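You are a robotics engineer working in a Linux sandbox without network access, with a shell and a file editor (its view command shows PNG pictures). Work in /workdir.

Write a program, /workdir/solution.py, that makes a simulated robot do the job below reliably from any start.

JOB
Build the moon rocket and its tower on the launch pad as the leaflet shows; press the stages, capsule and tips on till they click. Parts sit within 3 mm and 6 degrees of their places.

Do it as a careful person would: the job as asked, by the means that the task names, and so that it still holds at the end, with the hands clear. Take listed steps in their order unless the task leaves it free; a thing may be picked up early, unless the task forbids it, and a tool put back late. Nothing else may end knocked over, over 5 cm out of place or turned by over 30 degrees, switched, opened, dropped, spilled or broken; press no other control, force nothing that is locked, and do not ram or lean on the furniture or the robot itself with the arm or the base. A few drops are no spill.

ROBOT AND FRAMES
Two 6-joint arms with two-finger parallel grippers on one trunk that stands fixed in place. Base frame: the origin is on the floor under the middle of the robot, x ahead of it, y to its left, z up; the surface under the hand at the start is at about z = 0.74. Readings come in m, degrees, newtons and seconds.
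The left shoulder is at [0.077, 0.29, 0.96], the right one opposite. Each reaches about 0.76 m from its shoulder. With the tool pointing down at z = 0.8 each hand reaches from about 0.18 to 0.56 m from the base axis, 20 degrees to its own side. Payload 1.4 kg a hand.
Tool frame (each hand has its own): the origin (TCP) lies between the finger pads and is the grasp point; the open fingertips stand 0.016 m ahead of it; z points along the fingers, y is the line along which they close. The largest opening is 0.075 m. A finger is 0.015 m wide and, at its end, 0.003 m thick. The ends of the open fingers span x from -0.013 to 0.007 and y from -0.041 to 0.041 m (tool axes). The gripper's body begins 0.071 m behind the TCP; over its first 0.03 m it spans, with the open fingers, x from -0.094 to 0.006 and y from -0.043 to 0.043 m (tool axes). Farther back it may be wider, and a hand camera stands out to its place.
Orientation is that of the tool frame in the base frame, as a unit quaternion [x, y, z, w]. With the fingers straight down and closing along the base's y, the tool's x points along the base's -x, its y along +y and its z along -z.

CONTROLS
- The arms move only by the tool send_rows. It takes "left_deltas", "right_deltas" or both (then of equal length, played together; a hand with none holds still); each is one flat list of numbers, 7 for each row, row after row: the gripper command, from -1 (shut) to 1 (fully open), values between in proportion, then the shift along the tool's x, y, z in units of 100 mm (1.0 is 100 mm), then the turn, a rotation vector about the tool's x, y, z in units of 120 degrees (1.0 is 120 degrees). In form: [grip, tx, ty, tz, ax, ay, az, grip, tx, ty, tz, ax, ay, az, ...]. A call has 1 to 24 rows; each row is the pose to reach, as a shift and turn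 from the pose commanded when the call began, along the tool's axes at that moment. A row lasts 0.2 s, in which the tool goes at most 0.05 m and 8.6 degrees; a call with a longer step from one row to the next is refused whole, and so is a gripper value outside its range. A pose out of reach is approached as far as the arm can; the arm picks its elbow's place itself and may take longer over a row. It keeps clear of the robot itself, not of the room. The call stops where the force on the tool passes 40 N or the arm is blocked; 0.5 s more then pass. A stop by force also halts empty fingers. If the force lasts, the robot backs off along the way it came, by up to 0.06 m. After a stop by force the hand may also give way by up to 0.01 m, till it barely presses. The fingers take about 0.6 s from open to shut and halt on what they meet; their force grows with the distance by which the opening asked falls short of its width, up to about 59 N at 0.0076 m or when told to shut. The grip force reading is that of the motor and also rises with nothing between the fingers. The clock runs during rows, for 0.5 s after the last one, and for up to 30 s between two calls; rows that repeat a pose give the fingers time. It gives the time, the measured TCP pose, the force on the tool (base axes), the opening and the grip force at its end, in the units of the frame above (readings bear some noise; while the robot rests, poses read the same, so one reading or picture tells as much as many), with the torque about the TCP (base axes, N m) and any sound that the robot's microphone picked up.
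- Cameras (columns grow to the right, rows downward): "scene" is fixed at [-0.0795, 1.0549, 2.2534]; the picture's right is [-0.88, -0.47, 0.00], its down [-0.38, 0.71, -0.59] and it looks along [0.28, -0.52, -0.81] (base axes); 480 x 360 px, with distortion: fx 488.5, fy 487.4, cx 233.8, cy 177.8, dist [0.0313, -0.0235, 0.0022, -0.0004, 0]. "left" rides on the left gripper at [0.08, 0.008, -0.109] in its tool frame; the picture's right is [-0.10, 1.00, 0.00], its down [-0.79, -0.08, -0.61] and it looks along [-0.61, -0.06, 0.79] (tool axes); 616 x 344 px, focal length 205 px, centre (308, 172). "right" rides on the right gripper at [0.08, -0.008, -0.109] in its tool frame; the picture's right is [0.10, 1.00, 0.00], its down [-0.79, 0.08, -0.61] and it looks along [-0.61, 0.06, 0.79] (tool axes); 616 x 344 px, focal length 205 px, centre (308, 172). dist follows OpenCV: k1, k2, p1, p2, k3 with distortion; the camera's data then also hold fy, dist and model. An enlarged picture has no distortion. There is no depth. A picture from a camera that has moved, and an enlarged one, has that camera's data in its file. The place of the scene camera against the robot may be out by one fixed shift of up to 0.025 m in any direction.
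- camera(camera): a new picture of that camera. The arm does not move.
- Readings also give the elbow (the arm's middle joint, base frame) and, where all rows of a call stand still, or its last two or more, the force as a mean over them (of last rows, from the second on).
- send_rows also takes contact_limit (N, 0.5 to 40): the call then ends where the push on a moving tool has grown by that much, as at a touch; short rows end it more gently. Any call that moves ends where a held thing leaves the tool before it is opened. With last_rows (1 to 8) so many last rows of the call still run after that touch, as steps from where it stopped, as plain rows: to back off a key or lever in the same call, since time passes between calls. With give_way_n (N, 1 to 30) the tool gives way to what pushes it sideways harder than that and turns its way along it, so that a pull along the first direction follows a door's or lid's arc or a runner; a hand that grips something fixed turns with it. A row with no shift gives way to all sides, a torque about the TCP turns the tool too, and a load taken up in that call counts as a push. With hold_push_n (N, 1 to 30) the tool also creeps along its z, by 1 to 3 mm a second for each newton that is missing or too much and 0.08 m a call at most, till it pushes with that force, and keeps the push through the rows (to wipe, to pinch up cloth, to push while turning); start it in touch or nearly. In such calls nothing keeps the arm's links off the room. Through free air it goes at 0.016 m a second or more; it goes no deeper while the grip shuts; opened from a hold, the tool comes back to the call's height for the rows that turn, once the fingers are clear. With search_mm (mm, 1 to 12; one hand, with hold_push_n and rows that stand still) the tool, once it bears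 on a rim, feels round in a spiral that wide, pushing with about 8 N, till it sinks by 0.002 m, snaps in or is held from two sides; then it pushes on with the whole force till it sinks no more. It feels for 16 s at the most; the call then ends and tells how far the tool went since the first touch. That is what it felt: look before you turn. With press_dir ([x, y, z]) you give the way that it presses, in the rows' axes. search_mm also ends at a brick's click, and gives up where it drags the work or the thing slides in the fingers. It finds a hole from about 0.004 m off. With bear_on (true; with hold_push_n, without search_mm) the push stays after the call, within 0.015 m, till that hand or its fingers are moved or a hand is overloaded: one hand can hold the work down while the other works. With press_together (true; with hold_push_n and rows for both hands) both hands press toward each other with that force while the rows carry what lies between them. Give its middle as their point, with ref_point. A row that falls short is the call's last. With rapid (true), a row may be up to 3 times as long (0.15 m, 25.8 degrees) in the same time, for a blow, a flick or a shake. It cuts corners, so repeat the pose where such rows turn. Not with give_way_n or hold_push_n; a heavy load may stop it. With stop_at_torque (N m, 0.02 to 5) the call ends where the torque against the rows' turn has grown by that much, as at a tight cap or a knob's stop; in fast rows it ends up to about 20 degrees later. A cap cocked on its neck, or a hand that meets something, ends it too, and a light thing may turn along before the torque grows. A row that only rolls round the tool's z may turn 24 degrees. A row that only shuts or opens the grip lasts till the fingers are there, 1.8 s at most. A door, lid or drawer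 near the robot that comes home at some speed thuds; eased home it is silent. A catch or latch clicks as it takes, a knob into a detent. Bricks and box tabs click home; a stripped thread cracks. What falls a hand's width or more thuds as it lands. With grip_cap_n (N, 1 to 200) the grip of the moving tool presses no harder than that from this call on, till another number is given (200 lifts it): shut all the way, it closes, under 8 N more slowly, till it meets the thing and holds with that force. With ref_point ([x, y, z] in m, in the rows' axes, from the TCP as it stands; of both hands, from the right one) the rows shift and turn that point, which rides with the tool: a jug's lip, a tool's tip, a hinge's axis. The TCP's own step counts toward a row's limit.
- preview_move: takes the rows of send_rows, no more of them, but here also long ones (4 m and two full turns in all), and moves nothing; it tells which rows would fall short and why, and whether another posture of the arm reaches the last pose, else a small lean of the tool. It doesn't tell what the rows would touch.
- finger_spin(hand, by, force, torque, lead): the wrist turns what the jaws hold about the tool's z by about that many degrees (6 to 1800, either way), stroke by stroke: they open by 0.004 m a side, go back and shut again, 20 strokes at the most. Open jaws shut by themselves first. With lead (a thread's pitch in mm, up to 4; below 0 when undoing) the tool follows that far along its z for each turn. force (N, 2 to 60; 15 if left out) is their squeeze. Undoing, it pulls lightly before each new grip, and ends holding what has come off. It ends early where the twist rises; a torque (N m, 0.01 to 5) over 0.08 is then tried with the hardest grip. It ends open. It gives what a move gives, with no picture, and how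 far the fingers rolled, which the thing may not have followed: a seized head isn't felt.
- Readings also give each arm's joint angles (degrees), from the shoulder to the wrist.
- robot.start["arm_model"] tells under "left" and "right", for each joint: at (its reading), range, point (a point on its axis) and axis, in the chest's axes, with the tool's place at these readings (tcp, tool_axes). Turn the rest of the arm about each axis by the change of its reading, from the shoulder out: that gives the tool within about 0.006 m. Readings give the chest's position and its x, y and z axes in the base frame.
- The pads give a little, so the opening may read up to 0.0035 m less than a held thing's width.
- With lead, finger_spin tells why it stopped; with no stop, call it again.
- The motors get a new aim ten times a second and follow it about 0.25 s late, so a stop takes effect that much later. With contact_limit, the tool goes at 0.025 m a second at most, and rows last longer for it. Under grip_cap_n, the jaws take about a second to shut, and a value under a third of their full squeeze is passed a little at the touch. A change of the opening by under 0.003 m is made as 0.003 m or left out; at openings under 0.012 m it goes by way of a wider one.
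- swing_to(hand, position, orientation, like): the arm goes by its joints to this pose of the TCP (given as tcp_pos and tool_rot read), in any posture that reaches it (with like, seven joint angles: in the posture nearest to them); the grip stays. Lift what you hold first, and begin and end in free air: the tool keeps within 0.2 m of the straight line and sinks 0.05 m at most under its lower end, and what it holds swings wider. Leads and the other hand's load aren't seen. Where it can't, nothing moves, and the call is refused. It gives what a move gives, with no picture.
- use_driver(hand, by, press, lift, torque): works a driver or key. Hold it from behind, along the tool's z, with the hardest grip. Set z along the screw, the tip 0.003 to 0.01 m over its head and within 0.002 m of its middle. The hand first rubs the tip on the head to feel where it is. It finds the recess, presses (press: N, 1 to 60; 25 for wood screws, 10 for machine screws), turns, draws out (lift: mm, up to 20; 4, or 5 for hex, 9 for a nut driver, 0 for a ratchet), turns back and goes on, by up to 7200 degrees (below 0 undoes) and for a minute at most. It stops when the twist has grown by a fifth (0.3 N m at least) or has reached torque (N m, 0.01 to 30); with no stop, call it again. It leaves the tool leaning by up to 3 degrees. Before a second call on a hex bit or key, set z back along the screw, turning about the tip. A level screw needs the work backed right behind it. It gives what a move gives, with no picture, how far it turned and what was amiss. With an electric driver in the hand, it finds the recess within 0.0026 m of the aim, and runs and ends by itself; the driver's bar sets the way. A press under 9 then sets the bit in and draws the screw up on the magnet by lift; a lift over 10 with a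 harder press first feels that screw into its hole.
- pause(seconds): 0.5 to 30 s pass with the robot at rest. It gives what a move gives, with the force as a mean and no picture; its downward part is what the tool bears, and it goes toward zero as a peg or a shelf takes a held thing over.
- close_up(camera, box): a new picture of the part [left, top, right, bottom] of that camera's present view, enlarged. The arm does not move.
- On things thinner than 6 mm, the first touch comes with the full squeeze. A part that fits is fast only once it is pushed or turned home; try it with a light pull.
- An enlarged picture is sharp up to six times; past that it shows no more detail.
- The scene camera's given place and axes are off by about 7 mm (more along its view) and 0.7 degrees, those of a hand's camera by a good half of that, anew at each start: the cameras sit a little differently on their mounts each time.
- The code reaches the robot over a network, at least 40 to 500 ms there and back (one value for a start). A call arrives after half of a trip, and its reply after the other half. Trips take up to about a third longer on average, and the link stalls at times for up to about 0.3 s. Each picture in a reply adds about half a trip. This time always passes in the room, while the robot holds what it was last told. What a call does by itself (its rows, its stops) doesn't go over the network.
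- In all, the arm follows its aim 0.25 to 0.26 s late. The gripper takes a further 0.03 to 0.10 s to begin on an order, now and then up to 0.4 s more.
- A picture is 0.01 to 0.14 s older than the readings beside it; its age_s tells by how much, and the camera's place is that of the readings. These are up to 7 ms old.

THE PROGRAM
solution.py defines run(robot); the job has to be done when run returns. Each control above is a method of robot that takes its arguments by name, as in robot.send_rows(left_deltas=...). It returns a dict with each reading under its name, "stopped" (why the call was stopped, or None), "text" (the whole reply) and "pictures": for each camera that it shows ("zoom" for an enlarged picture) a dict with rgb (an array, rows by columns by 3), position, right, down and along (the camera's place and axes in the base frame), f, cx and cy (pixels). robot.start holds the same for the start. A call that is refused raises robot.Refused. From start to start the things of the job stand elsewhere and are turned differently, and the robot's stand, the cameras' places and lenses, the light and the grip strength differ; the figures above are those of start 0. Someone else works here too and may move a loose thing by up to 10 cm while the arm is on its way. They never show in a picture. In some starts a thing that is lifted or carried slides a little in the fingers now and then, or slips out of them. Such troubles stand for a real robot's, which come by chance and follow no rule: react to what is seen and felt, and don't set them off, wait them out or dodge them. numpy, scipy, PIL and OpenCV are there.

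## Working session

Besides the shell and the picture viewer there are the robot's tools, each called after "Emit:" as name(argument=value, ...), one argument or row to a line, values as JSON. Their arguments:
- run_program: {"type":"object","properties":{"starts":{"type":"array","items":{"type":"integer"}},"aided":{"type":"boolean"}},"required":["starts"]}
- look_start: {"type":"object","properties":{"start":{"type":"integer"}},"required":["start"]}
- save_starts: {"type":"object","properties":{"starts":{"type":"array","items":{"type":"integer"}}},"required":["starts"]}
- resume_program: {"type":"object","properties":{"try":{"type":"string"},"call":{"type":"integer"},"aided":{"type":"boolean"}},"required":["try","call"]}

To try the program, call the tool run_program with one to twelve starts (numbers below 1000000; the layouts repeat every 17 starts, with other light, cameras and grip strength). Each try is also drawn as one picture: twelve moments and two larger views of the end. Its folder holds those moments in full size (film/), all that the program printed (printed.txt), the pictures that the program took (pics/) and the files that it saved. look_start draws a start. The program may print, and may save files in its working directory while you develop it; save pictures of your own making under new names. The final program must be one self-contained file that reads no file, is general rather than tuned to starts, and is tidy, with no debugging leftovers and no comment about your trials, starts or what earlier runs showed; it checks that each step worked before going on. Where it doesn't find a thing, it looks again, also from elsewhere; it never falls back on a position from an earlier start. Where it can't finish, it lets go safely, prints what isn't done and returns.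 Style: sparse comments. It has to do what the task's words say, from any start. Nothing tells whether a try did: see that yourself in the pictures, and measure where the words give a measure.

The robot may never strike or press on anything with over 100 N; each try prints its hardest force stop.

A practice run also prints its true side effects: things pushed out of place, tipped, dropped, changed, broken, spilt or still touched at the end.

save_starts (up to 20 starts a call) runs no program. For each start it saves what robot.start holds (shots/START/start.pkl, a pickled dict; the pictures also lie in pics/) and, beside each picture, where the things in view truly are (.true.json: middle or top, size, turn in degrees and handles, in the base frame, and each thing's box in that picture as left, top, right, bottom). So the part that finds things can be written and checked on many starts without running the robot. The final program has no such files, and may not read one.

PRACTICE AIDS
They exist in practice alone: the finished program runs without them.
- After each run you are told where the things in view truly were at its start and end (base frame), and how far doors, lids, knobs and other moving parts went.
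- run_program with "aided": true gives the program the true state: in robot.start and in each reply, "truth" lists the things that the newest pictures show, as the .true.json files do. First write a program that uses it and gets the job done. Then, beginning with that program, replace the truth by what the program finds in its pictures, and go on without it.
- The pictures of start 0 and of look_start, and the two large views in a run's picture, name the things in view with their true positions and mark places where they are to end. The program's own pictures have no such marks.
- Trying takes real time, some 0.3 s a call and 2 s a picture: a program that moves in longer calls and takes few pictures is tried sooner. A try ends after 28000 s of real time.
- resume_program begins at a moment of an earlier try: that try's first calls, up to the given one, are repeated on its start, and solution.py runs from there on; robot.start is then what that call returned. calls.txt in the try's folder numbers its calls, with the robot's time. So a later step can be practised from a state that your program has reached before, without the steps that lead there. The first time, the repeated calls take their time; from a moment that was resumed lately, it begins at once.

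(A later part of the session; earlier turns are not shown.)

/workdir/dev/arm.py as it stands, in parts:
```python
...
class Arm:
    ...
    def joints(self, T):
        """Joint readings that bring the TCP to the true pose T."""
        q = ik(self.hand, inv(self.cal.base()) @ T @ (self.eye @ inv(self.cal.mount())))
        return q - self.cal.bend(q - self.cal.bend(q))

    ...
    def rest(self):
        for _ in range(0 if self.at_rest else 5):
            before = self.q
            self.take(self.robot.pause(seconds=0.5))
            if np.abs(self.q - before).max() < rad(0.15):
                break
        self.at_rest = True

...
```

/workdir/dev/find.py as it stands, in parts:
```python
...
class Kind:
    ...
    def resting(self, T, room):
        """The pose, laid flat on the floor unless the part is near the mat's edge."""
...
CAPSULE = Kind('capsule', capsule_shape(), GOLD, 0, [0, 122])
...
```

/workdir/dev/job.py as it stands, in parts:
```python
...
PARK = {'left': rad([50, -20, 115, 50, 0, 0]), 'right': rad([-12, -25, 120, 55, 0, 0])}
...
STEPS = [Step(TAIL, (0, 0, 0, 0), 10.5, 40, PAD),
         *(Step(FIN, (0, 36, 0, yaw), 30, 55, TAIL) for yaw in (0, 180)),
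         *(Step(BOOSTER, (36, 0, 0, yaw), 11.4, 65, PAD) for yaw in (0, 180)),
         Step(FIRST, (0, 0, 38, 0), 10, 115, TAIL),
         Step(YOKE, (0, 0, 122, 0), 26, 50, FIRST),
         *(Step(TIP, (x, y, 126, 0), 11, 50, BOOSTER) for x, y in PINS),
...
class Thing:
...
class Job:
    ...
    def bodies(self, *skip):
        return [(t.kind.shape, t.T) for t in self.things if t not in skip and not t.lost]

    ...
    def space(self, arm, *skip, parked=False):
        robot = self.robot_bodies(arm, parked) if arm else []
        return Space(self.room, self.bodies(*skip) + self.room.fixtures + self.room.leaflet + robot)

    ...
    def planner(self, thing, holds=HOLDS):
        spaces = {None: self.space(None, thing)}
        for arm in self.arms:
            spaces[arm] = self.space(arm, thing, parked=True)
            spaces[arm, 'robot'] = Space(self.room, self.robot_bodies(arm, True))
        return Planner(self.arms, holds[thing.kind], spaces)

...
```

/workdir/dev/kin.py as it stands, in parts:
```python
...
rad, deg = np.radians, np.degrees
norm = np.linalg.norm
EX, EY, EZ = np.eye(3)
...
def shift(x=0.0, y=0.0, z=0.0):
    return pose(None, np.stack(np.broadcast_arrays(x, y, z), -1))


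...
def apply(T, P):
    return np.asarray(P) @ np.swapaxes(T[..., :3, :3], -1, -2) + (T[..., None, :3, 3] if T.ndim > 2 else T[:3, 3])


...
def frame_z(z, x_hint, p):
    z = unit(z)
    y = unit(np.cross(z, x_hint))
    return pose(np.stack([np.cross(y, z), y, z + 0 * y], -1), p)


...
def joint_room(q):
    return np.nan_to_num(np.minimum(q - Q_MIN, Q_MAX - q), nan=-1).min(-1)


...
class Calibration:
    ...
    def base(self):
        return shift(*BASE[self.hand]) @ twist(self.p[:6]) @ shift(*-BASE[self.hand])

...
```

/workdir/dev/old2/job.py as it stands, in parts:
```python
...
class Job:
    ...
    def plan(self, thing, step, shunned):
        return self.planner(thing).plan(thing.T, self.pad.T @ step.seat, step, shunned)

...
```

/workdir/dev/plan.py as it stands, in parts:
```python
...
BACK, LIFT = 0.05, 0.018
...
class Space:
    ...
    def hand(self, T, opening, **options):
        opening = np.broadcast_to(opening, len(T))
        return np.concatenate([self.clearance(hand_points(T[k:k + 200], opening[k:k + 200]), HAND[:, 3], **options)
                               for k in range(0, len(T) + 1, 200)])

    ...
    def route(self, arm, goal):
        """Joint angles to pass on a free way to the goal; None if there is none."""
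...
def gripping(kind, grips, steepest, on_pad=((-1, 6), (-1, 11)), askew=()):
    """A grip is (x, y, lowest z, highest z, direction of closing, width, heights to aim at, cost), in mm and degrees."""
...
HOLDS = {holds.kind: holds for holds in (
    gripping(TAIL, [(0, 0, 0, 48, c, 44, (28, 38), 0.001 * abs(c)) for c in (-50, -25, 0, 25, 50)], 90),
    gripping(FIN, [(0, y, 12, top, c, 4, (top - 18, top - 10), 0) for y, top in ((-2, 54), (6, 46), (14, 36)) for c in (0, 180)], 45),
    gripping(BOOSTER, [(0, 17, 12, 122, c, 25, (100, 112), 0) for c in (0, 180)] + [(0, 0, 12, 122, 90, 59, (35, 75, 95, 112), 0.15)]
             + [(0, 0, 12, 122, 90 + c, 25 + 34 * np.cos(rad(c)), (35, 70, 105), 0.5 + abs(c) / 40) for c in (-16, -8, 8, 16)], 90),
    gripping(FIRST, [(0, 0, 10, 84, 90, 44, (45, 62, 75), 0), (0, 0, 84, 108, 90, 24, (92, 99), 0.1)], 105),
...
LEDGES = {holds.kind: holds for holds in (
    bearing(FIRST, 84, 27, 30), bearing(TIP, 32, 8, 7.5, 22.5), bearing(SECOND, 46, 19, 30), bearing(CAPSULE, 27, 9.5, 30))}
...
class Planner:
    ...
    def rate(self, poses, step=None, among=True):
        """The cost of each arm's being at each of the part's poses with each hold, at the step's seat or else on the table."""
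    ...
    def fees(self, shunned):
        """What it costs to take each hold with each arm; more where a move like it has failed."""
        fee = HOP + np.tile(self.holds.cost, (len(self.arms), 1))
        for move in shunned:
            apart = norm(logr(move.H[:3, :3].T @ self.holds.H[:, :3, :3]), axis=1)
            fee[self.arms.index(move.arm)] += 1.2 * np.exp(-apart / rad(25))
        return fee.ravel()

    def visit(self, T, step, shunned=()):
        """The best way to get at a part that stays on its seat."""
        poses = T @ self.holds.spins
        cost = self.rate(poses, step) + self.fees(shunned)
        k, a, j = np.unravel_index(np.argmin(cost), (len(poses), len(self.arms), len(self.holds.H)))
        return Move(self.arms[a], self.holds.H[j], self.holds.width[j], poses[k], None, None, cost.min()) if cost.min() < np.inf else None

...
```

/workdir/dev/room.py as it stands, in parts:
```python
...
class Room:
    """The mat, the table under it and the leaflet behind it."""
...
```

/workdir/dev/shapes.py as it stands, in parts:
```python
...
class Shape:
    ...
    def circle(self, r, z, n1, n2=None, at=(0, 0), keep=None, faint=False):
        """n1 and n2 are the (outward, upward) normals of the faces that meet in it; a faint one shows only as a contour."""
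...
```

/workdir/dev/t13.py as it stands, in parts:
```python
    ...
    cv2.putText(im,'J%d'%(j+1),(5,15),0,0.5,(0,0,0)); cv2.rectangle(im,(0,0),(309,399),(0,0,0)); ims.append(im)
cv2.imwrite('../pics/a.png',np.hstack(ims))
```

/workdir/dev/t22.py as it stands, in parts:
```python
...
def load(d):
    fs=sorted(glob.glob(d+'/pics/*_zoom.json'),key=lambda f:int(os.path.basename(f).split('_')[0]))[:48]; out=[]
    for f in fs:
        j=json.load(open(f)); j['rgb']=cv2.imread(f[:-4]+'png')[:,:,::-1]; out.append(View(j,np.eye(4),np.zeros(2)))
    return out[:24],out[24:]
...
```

```bash
cd /workdir/dev; cat > t25.py <<'E'
import os; os.environ['OMP_NUM_THREADS']=os.environ['OPENBLAS_NUM_THREADS']='1'
import sys,pickle,time
from job import *
np.set_printoptions(precision=0,suppress=True,linewidth=200)
K={k.name:k for k in KIT}
def fake(s):
    f,R0,cals,eyes=pickle.load(open(f'/tmp/fd{s}.pkl','rb')); R=Room(R0.low); R.leaflet=[(LEAFLET,T) for _,T in R0.leaflet]; R.fixtures+=R0.fixtures[2:]
    job=Job.__new__(Job); job.room=R; job.arms=[]; job.things=[]; job.last=None
    for h in BASE:
        a=Arm.__new__(Arm); a.hand=h; a.cal=cals[h]; a.eye=eyes[h]; a.q=PARK[h]; a.play=np.zeros(6); a.opening=a.width=0.05; a.held=None; job.arms.append(a)
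    for n,T in f:
        t=Thing(K[n],K[n].resting(T,R)); t.lost=False; job.things.append(t)
        if K[n] in STANDS: R.fixtures.append((STANDS[K[n]],t.T))
        if K[n] is PAD: job.pad=t
    return job
tilt=lambda T:deg(np.arccos(-T[2,2]))*(1 if T[2,0]>0 else -1)
def chain(job,verbose=False):
    out=[]
    for step in STEPS:
        parts=sorted([t for t in job.things if t.kind is step.kind and not t.step],key=lambda t:norm((t.T-job.pad.T)[:2,3])); t=parts[0]
        txt=step.kind.name.split()[-1 if step.kind in(TIP,TOWER) else 0]+'%s:'%(t.T[:2,3]*1000); worst=0
        for hop in range(6):
            m=job.planner(t).plan(t.T,job.pad.T@step.seat,step)
            if m is None: txt+='FAIL'; worst=99; break
            a=m.arm; T0,T1=m.start@m.H,m.end@m.H; worst=max(worst,m.cost)
            a.held=None; a.opening=a.width=m.width+0.01; ok=job.space(a).route(a,a.joints(T0@shift(z=-BACK))) is not None
            a.q=a.joints(shift(z=LIFT+0.01)@T0@shift(z=-.025)); a.held=t; a.hold=inv(m.H); a.opening=a.width=m.width
            ok2=not np.isnan(a.q).any() and job.space(a,t).route(a,a.joints(shift(z=step.rise)@T1 if m.rest is None else shift(z=LIFT+0.01)@T1@shift(z=-.025))) is not None; a.q=PARK[a.hand]; a.held=None
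            worst+=10*(not ok or not ok2)
            txt+=' %s%.1f(%d,%d|e%.0f,%.0f)%s%s%s'%(a.hand[0].upper(),m.cost,tilt(T0),tilt(T1),deg(a.joints(T0)[2]),deg(a.joints(T1)[2]),'' if ok else '!in','' if ok2 else '!out','' if m.rest is None else 'u' if m.rest[2,2]>.99 else 'l')
            if m.rest is None: break
            t.T=m.rest
        t.T,t.step=job.pad.T@step.seat,step
        if step.clicks:
            m=job.planner(t,LEDGES).visit(t.T,step)
            txt+=' V'+('%s%.1f(%d,e%.0f)'%(m.arm.hand[0],m.cost,tilt(m.start@m.H),deg(m.arm.joints(m.start@m.H)[2])) if m else 'FAIL')
            if not m or m.cost>3: worst=99
        if worst>5.5 or verbose: out.append(txt)
    return out
if __name__=='__main__':
    for s in map(int,sys.argv[1:]):
        t0=time.time(); job=fake(s); print(s,'pad',job.pad.T[:2,3]*1000,'mat',job.room.low*1000,*chain(job),'%.0fs'%(time.time()-t0),sep='\n   ' if 0 else ' | ',flush=True)
E
(python3 t25.py 0 1 2 3 4 5 6 7 8 > /tmp/a.txt 2>&1 &  python3 t25.py 9 10 11 12 13 14 15 16 > /tmp/b.txt 2>&1; wait); cat /tmp/a.txt /tmp/b.txt
```

```text
0 | pad | [573. 174.] | mat | [ 350. -290.] | tip[645.  -8.]:FAIL Vl1.5(-15,e75) | 37s
1 | pad | [420. 150.] | mat | [ 250. -250.] | tip[544. 130.]: L6.8(-5,-5|e55,68)l L3.9(-41,59|e114,108) Vl1.2(-7,e102) | tip[518.  19.]: L6.3(18,10|e41,94)l L4.2(-25,75|e94,125) Vl1.3(-7,e93) | 45s
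2 | pad | [470. 100.] | mat | [ 300. -300.] | 36s
3 | pad | [475.  71.] | mat | [ 300. -300.] | tip[ 454. -116.]: R6.6(3,3|e74,95)l R5.0(-48,38|e103,113)u L2.5(-29,-29|e50,69) Vl1.7(-22,e70) | 43s
4 | pad | [404.  12.] | mat | [ 300. -410.] | 39s
5 | pad | [514. 142.] | mat | [ 300. -240.] | 40s
6 | pad | [473. 132.] | mat | [ 250. -250.] | tip[214. -90.]:FAIL Vl1.4(-14,e85) | tip[ 347. -229.]: L5.8(-43,38|e57,99)u L2.3(-22,-22|e127,75) Vl1.5(-14,e76) | 49s
7 | pad | [473. 181.] | mat | [ 350. -270.] | tip[ 639. -256.]: R5.5(-15,-4|e67,77)l L4.0(-33,67|e77,105) Vl1.3(-7,e79) | 43s
8 | pad | [482.  76.] | mat | [ 300. -350.] | spike[519. -35.]: R5.1(-14,-14|e48,86)!inl L3.1(-22,67|e65,86) | 39s
9 | pad | [508. 178.] | mat | [ 300. -230.] | tip[417. -52.]: L6.0(-18,-19|e67,96)l R4.7(-48,38|e113,105)u L2.2(-22,-22|e92,65) Vl1.6(-14,e69) | capsule[611. -68.]: R5.5(-29,-29|e48,88)u L2.8(-22,-22|e91,69) Vl1.8(-22,e62) | 51s
10 | pad | [404. 108.] | mat | [ 300. -300.] | 50s
11 | pad | [486. 153.] | mat | [ 300. -300.] | tip[ 438. -289.]: R5.8(-5,-4|e96,107)l R4.5(33,-67|e90,73) Vl1.4(-14,e78) | 44s
12 | pad | [490. 190.] | mat | [ 350. -200.] | tip[642. -38.]: R7.3(-33,-24|e48,88)l L3.6(-48,52|e74,99) Vl1.3(-7,e89) | tip[ 612. -152.]: R6.0(-26,-26|e50,105)l R4.4(40,-46|e89,85)u L2.1(-22,-22|e100,74) Vl1.5(-14,e76) | capsule[637. 110.]: L8.8(-45,-45|e72,89)!in!out Vl1.6(-22,e69) | 44s
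13 | pad | [465. 194.] | mat | [ 400. -260.] | tip[ 400. -181.]: R6.0(-24,3|e126,66)l R4.4(40,-46|e101,87)u L2.0(-15,-15|e72,70) Vl1.4(15,e81) | tip[ 714. -164.]: R7.8(-46,-16|e54,69)l L3.6(-48,53|e86,104) Vl1.3(-8,e95) | capsule[697.  24.]:FAIL Vl1.5(-23,e80) | spike[ 698. -113.]: R6.3(-45,0|e44,73)l L3.0(-45,45|e62,91) | 39s
14 | pad | [420. 200.] | mat | [ 250. -200.] | tip[535. 108.]: L5.6(-10,-10|e55,58)l L3.7(-48,52|e117,120) Vl1.2(-7,e104) | tip[652. -21.]: R8.2(-38,-38|e40,116)l L3.9(-48,52|e89,111) Vl1.2(-7,e100) | spike[551.   9.]: L6.7(-45,0|e42,91)l L3.0(-22,67|e108,118) | 45s
15 | pad | [392.  22.] | mat | [ 300. -350.] | booster[573. 483.]: L6.0(-16,75|e38,133)u L1.2(-22,-22|e114,75) | 44s
16 | pad | [545.  84.] | mat | [ 350. -350.] | tip[ 421. -186.]: R6.4(-3,-4|e100,106)l R5.2(40,-60|e85,76) Vl1.9(-22,e58) | capsule[ 557. -360.]: R3.9(-29,-45|e85,56) VFAIL | 56s
```

```bash
cd /workdir/dev; cat > t26.py <<'E'
from t25 import *
def top(job,sc=700):
    im=np.full((int(0.75*sc),int(1.3*sc),3),235,np.uint8)
    px=lambda P:np.int32(np.c_[(0.7-P[:,1])*sc,(0.9-P[:,0])*sc])
    R=job.room; cv2.fillConvexPoly(im,px(np.array([R.low,(R.low[0],R.high[1]),R.high,(R.high[0],R.low[1])])),(150,190,150))
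    for shape,T in R.leaflet+R.fixtures+job.bodies():
        col={GREY:(130,130,130),DARK:(30,30,30),RED:(0,0,220),GOLD:(0,170,230)}.get(getattr(shape,'colour',0),(200,120,60))
        for pl,P in shape.solids: cv2.fillConvexPoly(im,cv2.convexHull(px(apply(T,P))),col)
    for a in job.arms:
        c=px(apply(a.cal.base(),BASE[a.hand][None]))[0]
        for r in (0.5,0.6,0.7): cv2.circle(im,tuple(map(int,c)),int(r*sc),(180,180,255),1)
    return im
if __name__=='__main__':
    ims=[]
    for s in map(int,sys.argv[1:]):
        im=top(fake(s)); cv2.putText(im,str(s),(10,30),0,1,(0,0,0),2); ims.append(im)
    cv2.imwrite('../pics/a.png',np.vstack([np.hstack(ims[k:k+2]) for k in range(0,len(ims),2)]))
E
python3 t26.py 0 6 12 13
```

```text
(no output)
```

View /workdir/pics/a.png

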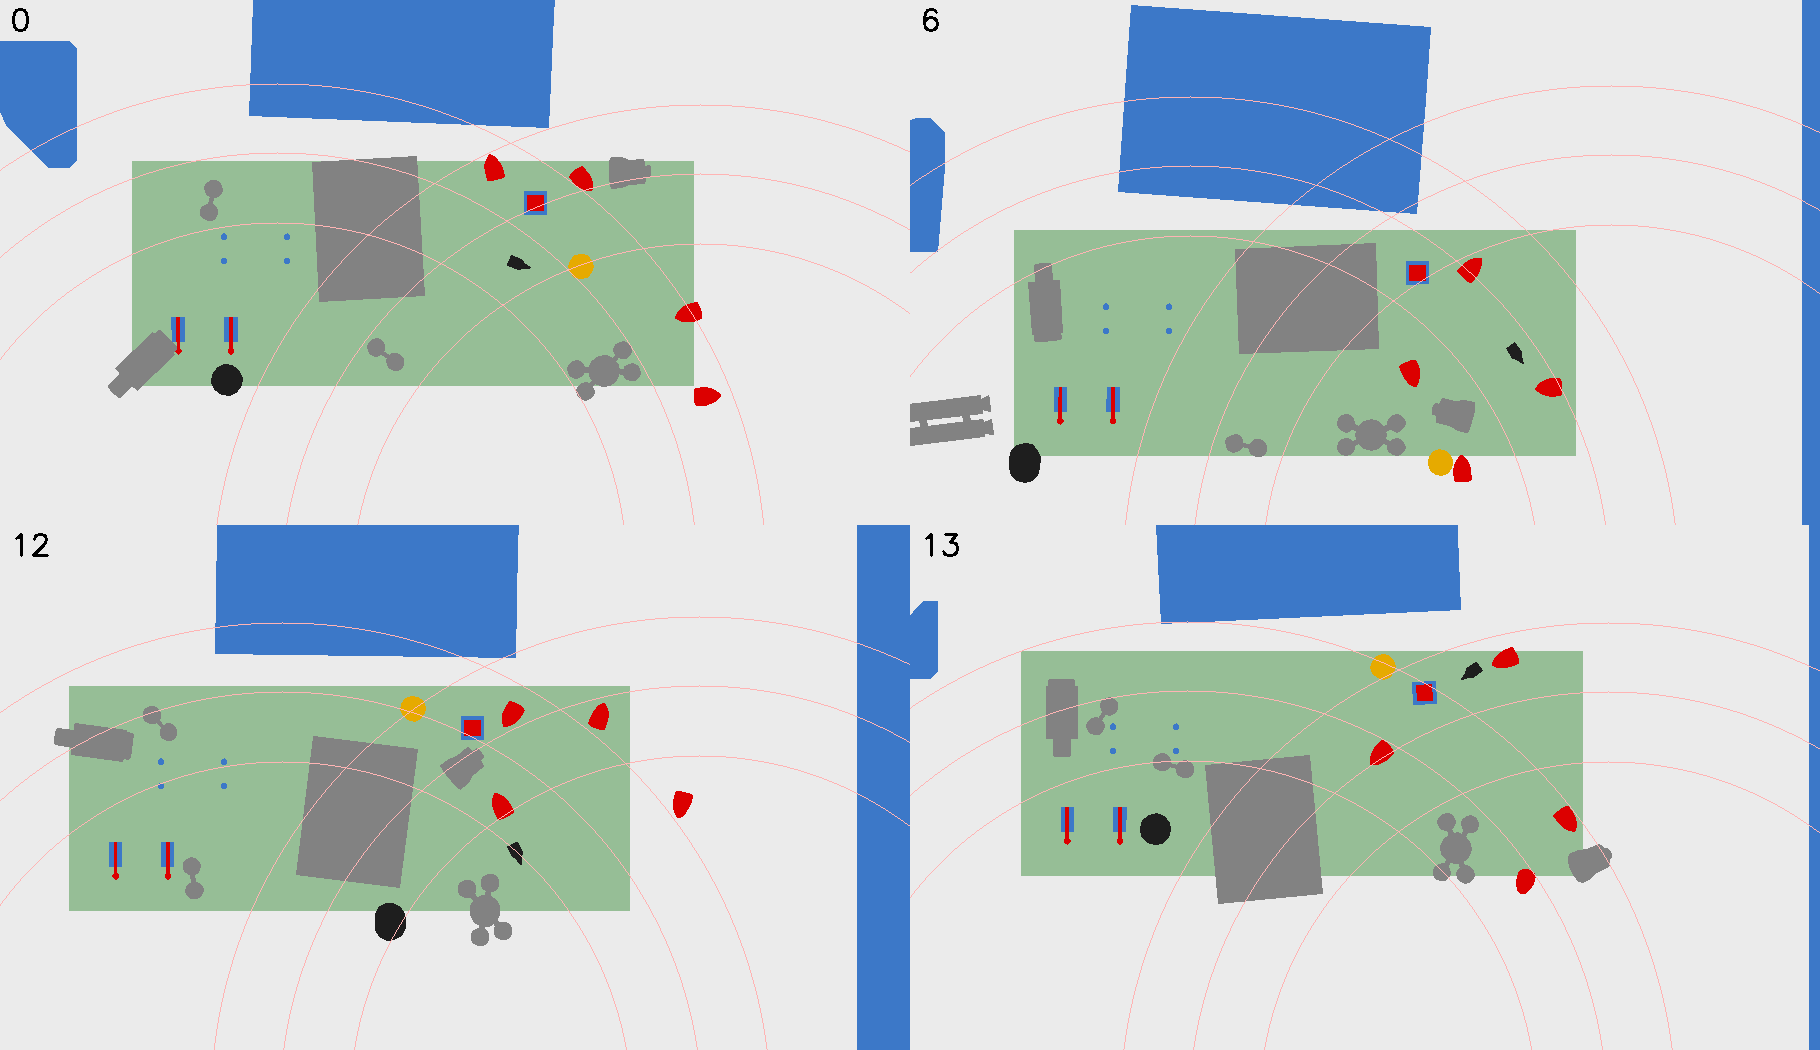

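```bash
cd /workdir/dev; cat > t27.py <<'E'
from t25 import *
import plan
np.set_printoptions(precision=1)
PEG={CAPSULE:gripping(CAPSULE,[(0, 0, 27, 34, 90, 7, (31.5, 33), 0.8)], 135, ((-1, 6), (-1, 11), (1, 14)))}
def best(job,t,H=HOLDS):
    pl=job.planner(t,H); T=t.T if t.kind.fold or t.T[2,2]>0.99 else frame_z(t.T[:3,2],-EZ,t.T[:3,3])
    c=(pl.rate(T@pl.holds.spins)+pl.fees(())-1).min(0).reshape(2,-1); return c.min(1)
for s in range(17):
    job=fake(s); now={t:best(job,t) for t in job.things if t is not job.pad}; peg=[best(job,t,PEG) for t in now if t.kind is CAPSULE][0]; txt=''
    for step in STEPS:
        t=sorted([t for t in job.things if t.kind is step.kind and not t.step],key=lambda t:norm((t.T-job.pad.T)[:2,3]))[0]
        c=best(job,t)
        if c.min()>1.6: txt+=' | %s%s %s->%s'%(t.kind.name,(t.T[:2,3]*1000).round(),now[t],c)+(' peg %s->%s'%(peg,best(job,t,PEG)) if t.kind is CAPSULE else '')
        t.T,t.step=job.pad.T@step.seat,step
        if s==16 and t.kind is CAPSULE:
            for H in LEDGES[CAPSULE].H:
                T=t.T@LEDGES[CAPSULE].spins@H; q=np.array([a.joints(T) for a in job.arms]); q2=np.array([a.joints(shift(z=0.035)@T) for a in job.arms]); q3=np.array([a.joints(T@shift(z=-BACK)) for a in job.arms])
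                print(round(tilt(T[0])),[deg(joint_room(x)).max(1) for x in (q,q2,q3)])
    print(s,txt,flush=True)
E
python3 t27.py; sed -n 124,152p kin.py
```

```text
0  | booster tip[645.  -8.] [inf inf]->[inf inf]
1 
2 
3 
4 
5 
6  | booster tip[214. -90.] [inf inf]->[inf inf]
7 
8 
9 
10 
11 
12  | booster tip[642. -38.] [inf  2.]->[inf  2.] | capsule[637. 110.] [1.2 inf]->[ 6. inf] peg [2.3 6.9]->[2.5 6.3]
13  | booster tip[ 714. -164.] [inf 2.4]->[inf 2.4] | capsule[697.  24.] [inf inf]->[inf inf] peg [ 3. inf]->[ 3. inf] | spike[ 698. -113.] [inf 1.8]->[inf 1.8]
14  | booster tip[652. -21.] [inf 2.3]->[inf 2.1] | spike[551.   9.] [2.4 3.5]->[2.4 2.9]
15 
-30 [array([ 26.6, -57.3]), array([-57.3, -57.3]), array([ 19. , -57.3])]
-23 [array([-57.3, -57.3]), array([-57.3, -57.3]), array([-57.3, -57.3])]
-15 [array([-57.3, -57.3]), array([-57.3, -57.3]), array([-57.3, -57.3])]
-8 [array([-57.3, -57.3]), array([-57.3, -57.3]), array([-57.3, -57.3])]
0 [array([-57.3, -57.3]), array([-57.3, -57.3]), array([-57.3, -57.3])]
7 [array([-42.8, -57.3]), array([-57.3, -57.3]), array([-57.3, -57.3])]
15 [array([ -8.3, -57.3]), array([-25.3, -57.3]), array([-24.3, -57.3])]
22 [array([  0.4, -38.6]), array([ -7.5, -57.3]), array([ -5.5, -55.4])]
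30 [array([  8.7, -22.1]), array([ -2.1, -35.3]), array([ -4.4, -20.3])]
16 


def joint_room(q):
    return np.nan_to_num(np.minimum(q - Q_MIN, Q_MAX - q), nan=-1).min(-1)


def read_joints(reply, hand):
    """Joint angles from the joint readings and the finer TCP reading together."""
    s, a = SIDE[hand], reply[hand + '_joint angles']
    q = rad([-s * a[0], a[1], a[3], a[4], s * (90 - a[5]), -s * a[6]])
    T = pose(Rot.from_quat(reply[hand + '_tool_rot']).as_matrix(), reply[hand + '_tcp_pos'])
    weight = np.repeat([10.0, 0.5], 3)
    A = np.vstack([jacobian(hand, q) * weight[:, None], np.eye(6)])
    return q + np.linalg.lstsq(A, np.r_[gap(fk(hand, q), T) * weight, np.zeros(6)], rcond=None)[0]


LINK_MASS = np.array([0, 1.47, 0.98, 0.47, 0.4, 0.8])
PLAY = rad([0.19, 0.04, 0.04, 0.08, 0.06, 0.03])
MOUNT = {'left': twist([0.0796, 0.0087, -0.1102, -0.4963, -0.5476, 1.602]),
         'right': twist([0.0802, -0.0074, -0.1096, -0.5335, -0.4836, 1.4146])}


def leeway(hand, q):
    """How far the posture is from the ends of the joints and from the trunk, as an angle."""
    F = frames(hand, q)
    lens = (F[6] @ MOUNT[hand])[..., :3, 3]
    ahead = np.min([F[4][..., 0, 3], F[5][..., 0, 3], lens[..., 0] + np.maximum(0, lens[..., 2] - 0.88)], 0) - 0.18
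    return np.fmin(joint_room(q), np.minimum(4 * ahead, rad(142) - q[..., 2]))
```

```bash
cd /workdir/runs; grep -B2 -A12 "SETBACK the first stage is not where" 026_start46/trace.txt | grep -v " go \|cal n" | cut -c1-170; grep -h "SETBACK" 02[3-6]_start*/trace.txt | cut -c6- | sort | uniq -c | sort -rn; for f in 02[3-6]_start*/trace.txt; do grep -B1 "SETBACK.*not where" $f | grep "fit" | sed "s|^|${f:0:12} |" | cut -c1-150; done
```

```text
 243   fit measure first stage sc 0.06 n 239 d [ 0.6 -0.9 -0.   0.2 -0.   1.6] sd [0.3 0.6 0.6] true [-14.5 -54.7   0. ] y-40.0 t90
 243 SETBACK the first stage is not where it was
 243 seek
 264   fit measure first stage sc 0.10 n 620 d [ 2.2  0.3  0.6  0.1 -0.   1.7] sd [0.3 0.3 0.3] true [-16.  -55.9  -0.5] y-40.0 t90
 264 SEARCH [('first stage', array([539., 469., 770.]), 90)] lost []
 264 PLAN t398 cpu36 first stage [539.5 469.  770. ] left cost 5.7 w44 tilt -21->-21 rest [400. -75. 770.] 90 H[-10.4   0.   41.2]
      8 SETBACK the booster tip is not where it was
      6 SETBACK the booster tip does not go on
      5 SETBACK the fin has shifted in the fingers
      5 SETBACK the booster tip is not home
      5 SETBACK the booster tip has not clicked
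      4 SETBACK the second stage is not where it was
      4 SETBACK the booster tip is not home yet
      2 SETBACK the fingers closed beside the booster tip
      1 SETBACK there is no free way for the right hand
      1 SETBACK the spike does not go on
      1 SETBACK the second stage is not home yet
      1 SETBACK the right hand did not get there
      1 SETBACK the left hand did not get there
      1 SETBACK the launch tower is not home yet
      1 SETBACK the first stage is not where it was
      1 SETBACK the first stage does not go on
      1 SETBACK the fingers closed beside the second stage
      1 SETBACK the fingers closed beside the fin
      1 SETBACK the fingers closed beside the capsule
      1 SETBACK the fin is not where it was
      1 SETBACK the fin does not go on
      1 SETBACK the capsule is not where it was
      1 SETBACK the capsule is not home yet
025_start11/  441   fit measure booster tip sc 0.23 n 39 d [ 1.6 -2.7  0.1 -0.5  0.9  0.3] sd [0.5 0.6 0.7] true [-101.6  137.7 -152.2] y14.0 t101
025_start11/  531   fit measure booster tip sc 0.63 n 27 d [-0.1  0.7  0.   2.   0.2 -0. ] sd [0.1 0.1 0.8] true [1.8 0.  0.1] y55.0 t0
025_start4/t  457   fit measure booster tip sc 0.36 n 44 d [ 0.1 -1.1 -0.1 -0.8 -0.3  0.2] sd [0.6 0.2 0.7] true [ 14.9 -14.2   2.5] y-27.0 t103
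026_start35/  447   fit measure booster tip sc 0.13 n 68 d [-0.3 -1.6 -0.1  0.  -0.  -1.1] sd [0.2 0.3 0.6] true [11.4  0.1 -1.1] y-87.0 t101
026_start35/  547   fit measure booster tip sc 0.13 n 87 d [-1.7  1.1 -0.1 -0.5  0.8 -2.6] sd [0.3 0.2 0.7] true [ 11.5 -12.   -0.4] y-46.0 t101
026_start35/  654   fit measure booster tip sc 0.22 n 40 d [-0.7 -0.9 -0.   0.1  0.1  0. ] sd [0.9 0.2 0.8] true [-31.6   0.9  -0.1] y-69.0 t0
026_start35/  858   fit measure booster tip sc 0.21 n 44 d [-1.1  2.4 -0.1 -0.4  0.6  0. ] sd [0.1 0.4 0.8] true [-6.1 28.6 -6.4] y-38.0 t101
026_start35/ 1212   fit measure booster tip sc 0.18 n 47 d [ 3.1  2.   0.  -0.3 -0.1  5.1] sd [0.8 1.4 0.5] true [-1.7 -0.4 -0.4] y-100.0 t101
026_start39/  877   fit measure second stage sc 0.17 n 209 d [-1.9  2.3 -0.3 -0.4  0.  -1.2] sd [0.1 0.7 0.3] true [ -8904.8  24405.1 -60771.6] y141.0
026_start39/  904   fit measure second stage sc 0.16 n 168 d [-0.5 -0.1  0.2 -0.   0.3 -1.6] sd [0.4 0.2 0.4] true [ -9068.8  24327.2 -60793.2] y141.0
026_start39/ 1028   fit measure second stage sc 0.15 n 178 d [-0.8 -0.2 -0.1 -0.2  0.1 -0. ] sd [0.5 0.4 0.6] true [ -9053.5  24260.3 -60923.3] y141.0
026_start39/ 1051   fit measure second stage sc 0.18 n 183 d [ 2.7 -0.8 -0.3  0.  -0.6 -6.2] sd [0.2 0.2 0.5] true [ -8901.1  24424.3 -60771.6] y141.0
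026_start46/  243   fit measure first stage sc 0.06 n 239 d [ 0.6 -0.9 -0.   0.2 -0.   1.6] sd [0.3 0.6 0.6] true [-14.5 -54.7   0. ] y-40.0 t90
026_start46/  722   fit measure capsule sc 0.12 n 128 d [ 3.3  1.  -0.3 -0.2 -0.9 -0. ] sd [0.7 0.3 0.6] true [ -9151.2  25285.4 -60747.1] y55.0 t0
026_start47/  274   fit measure fin sc 0.24 n 106 d [ 1.5 -1.8 -0.   0.6 -0.8 -1.8] sd [0.1 0.3 0.8] true [ 38.8   1.8 -23.7] y-91.0 t90
```

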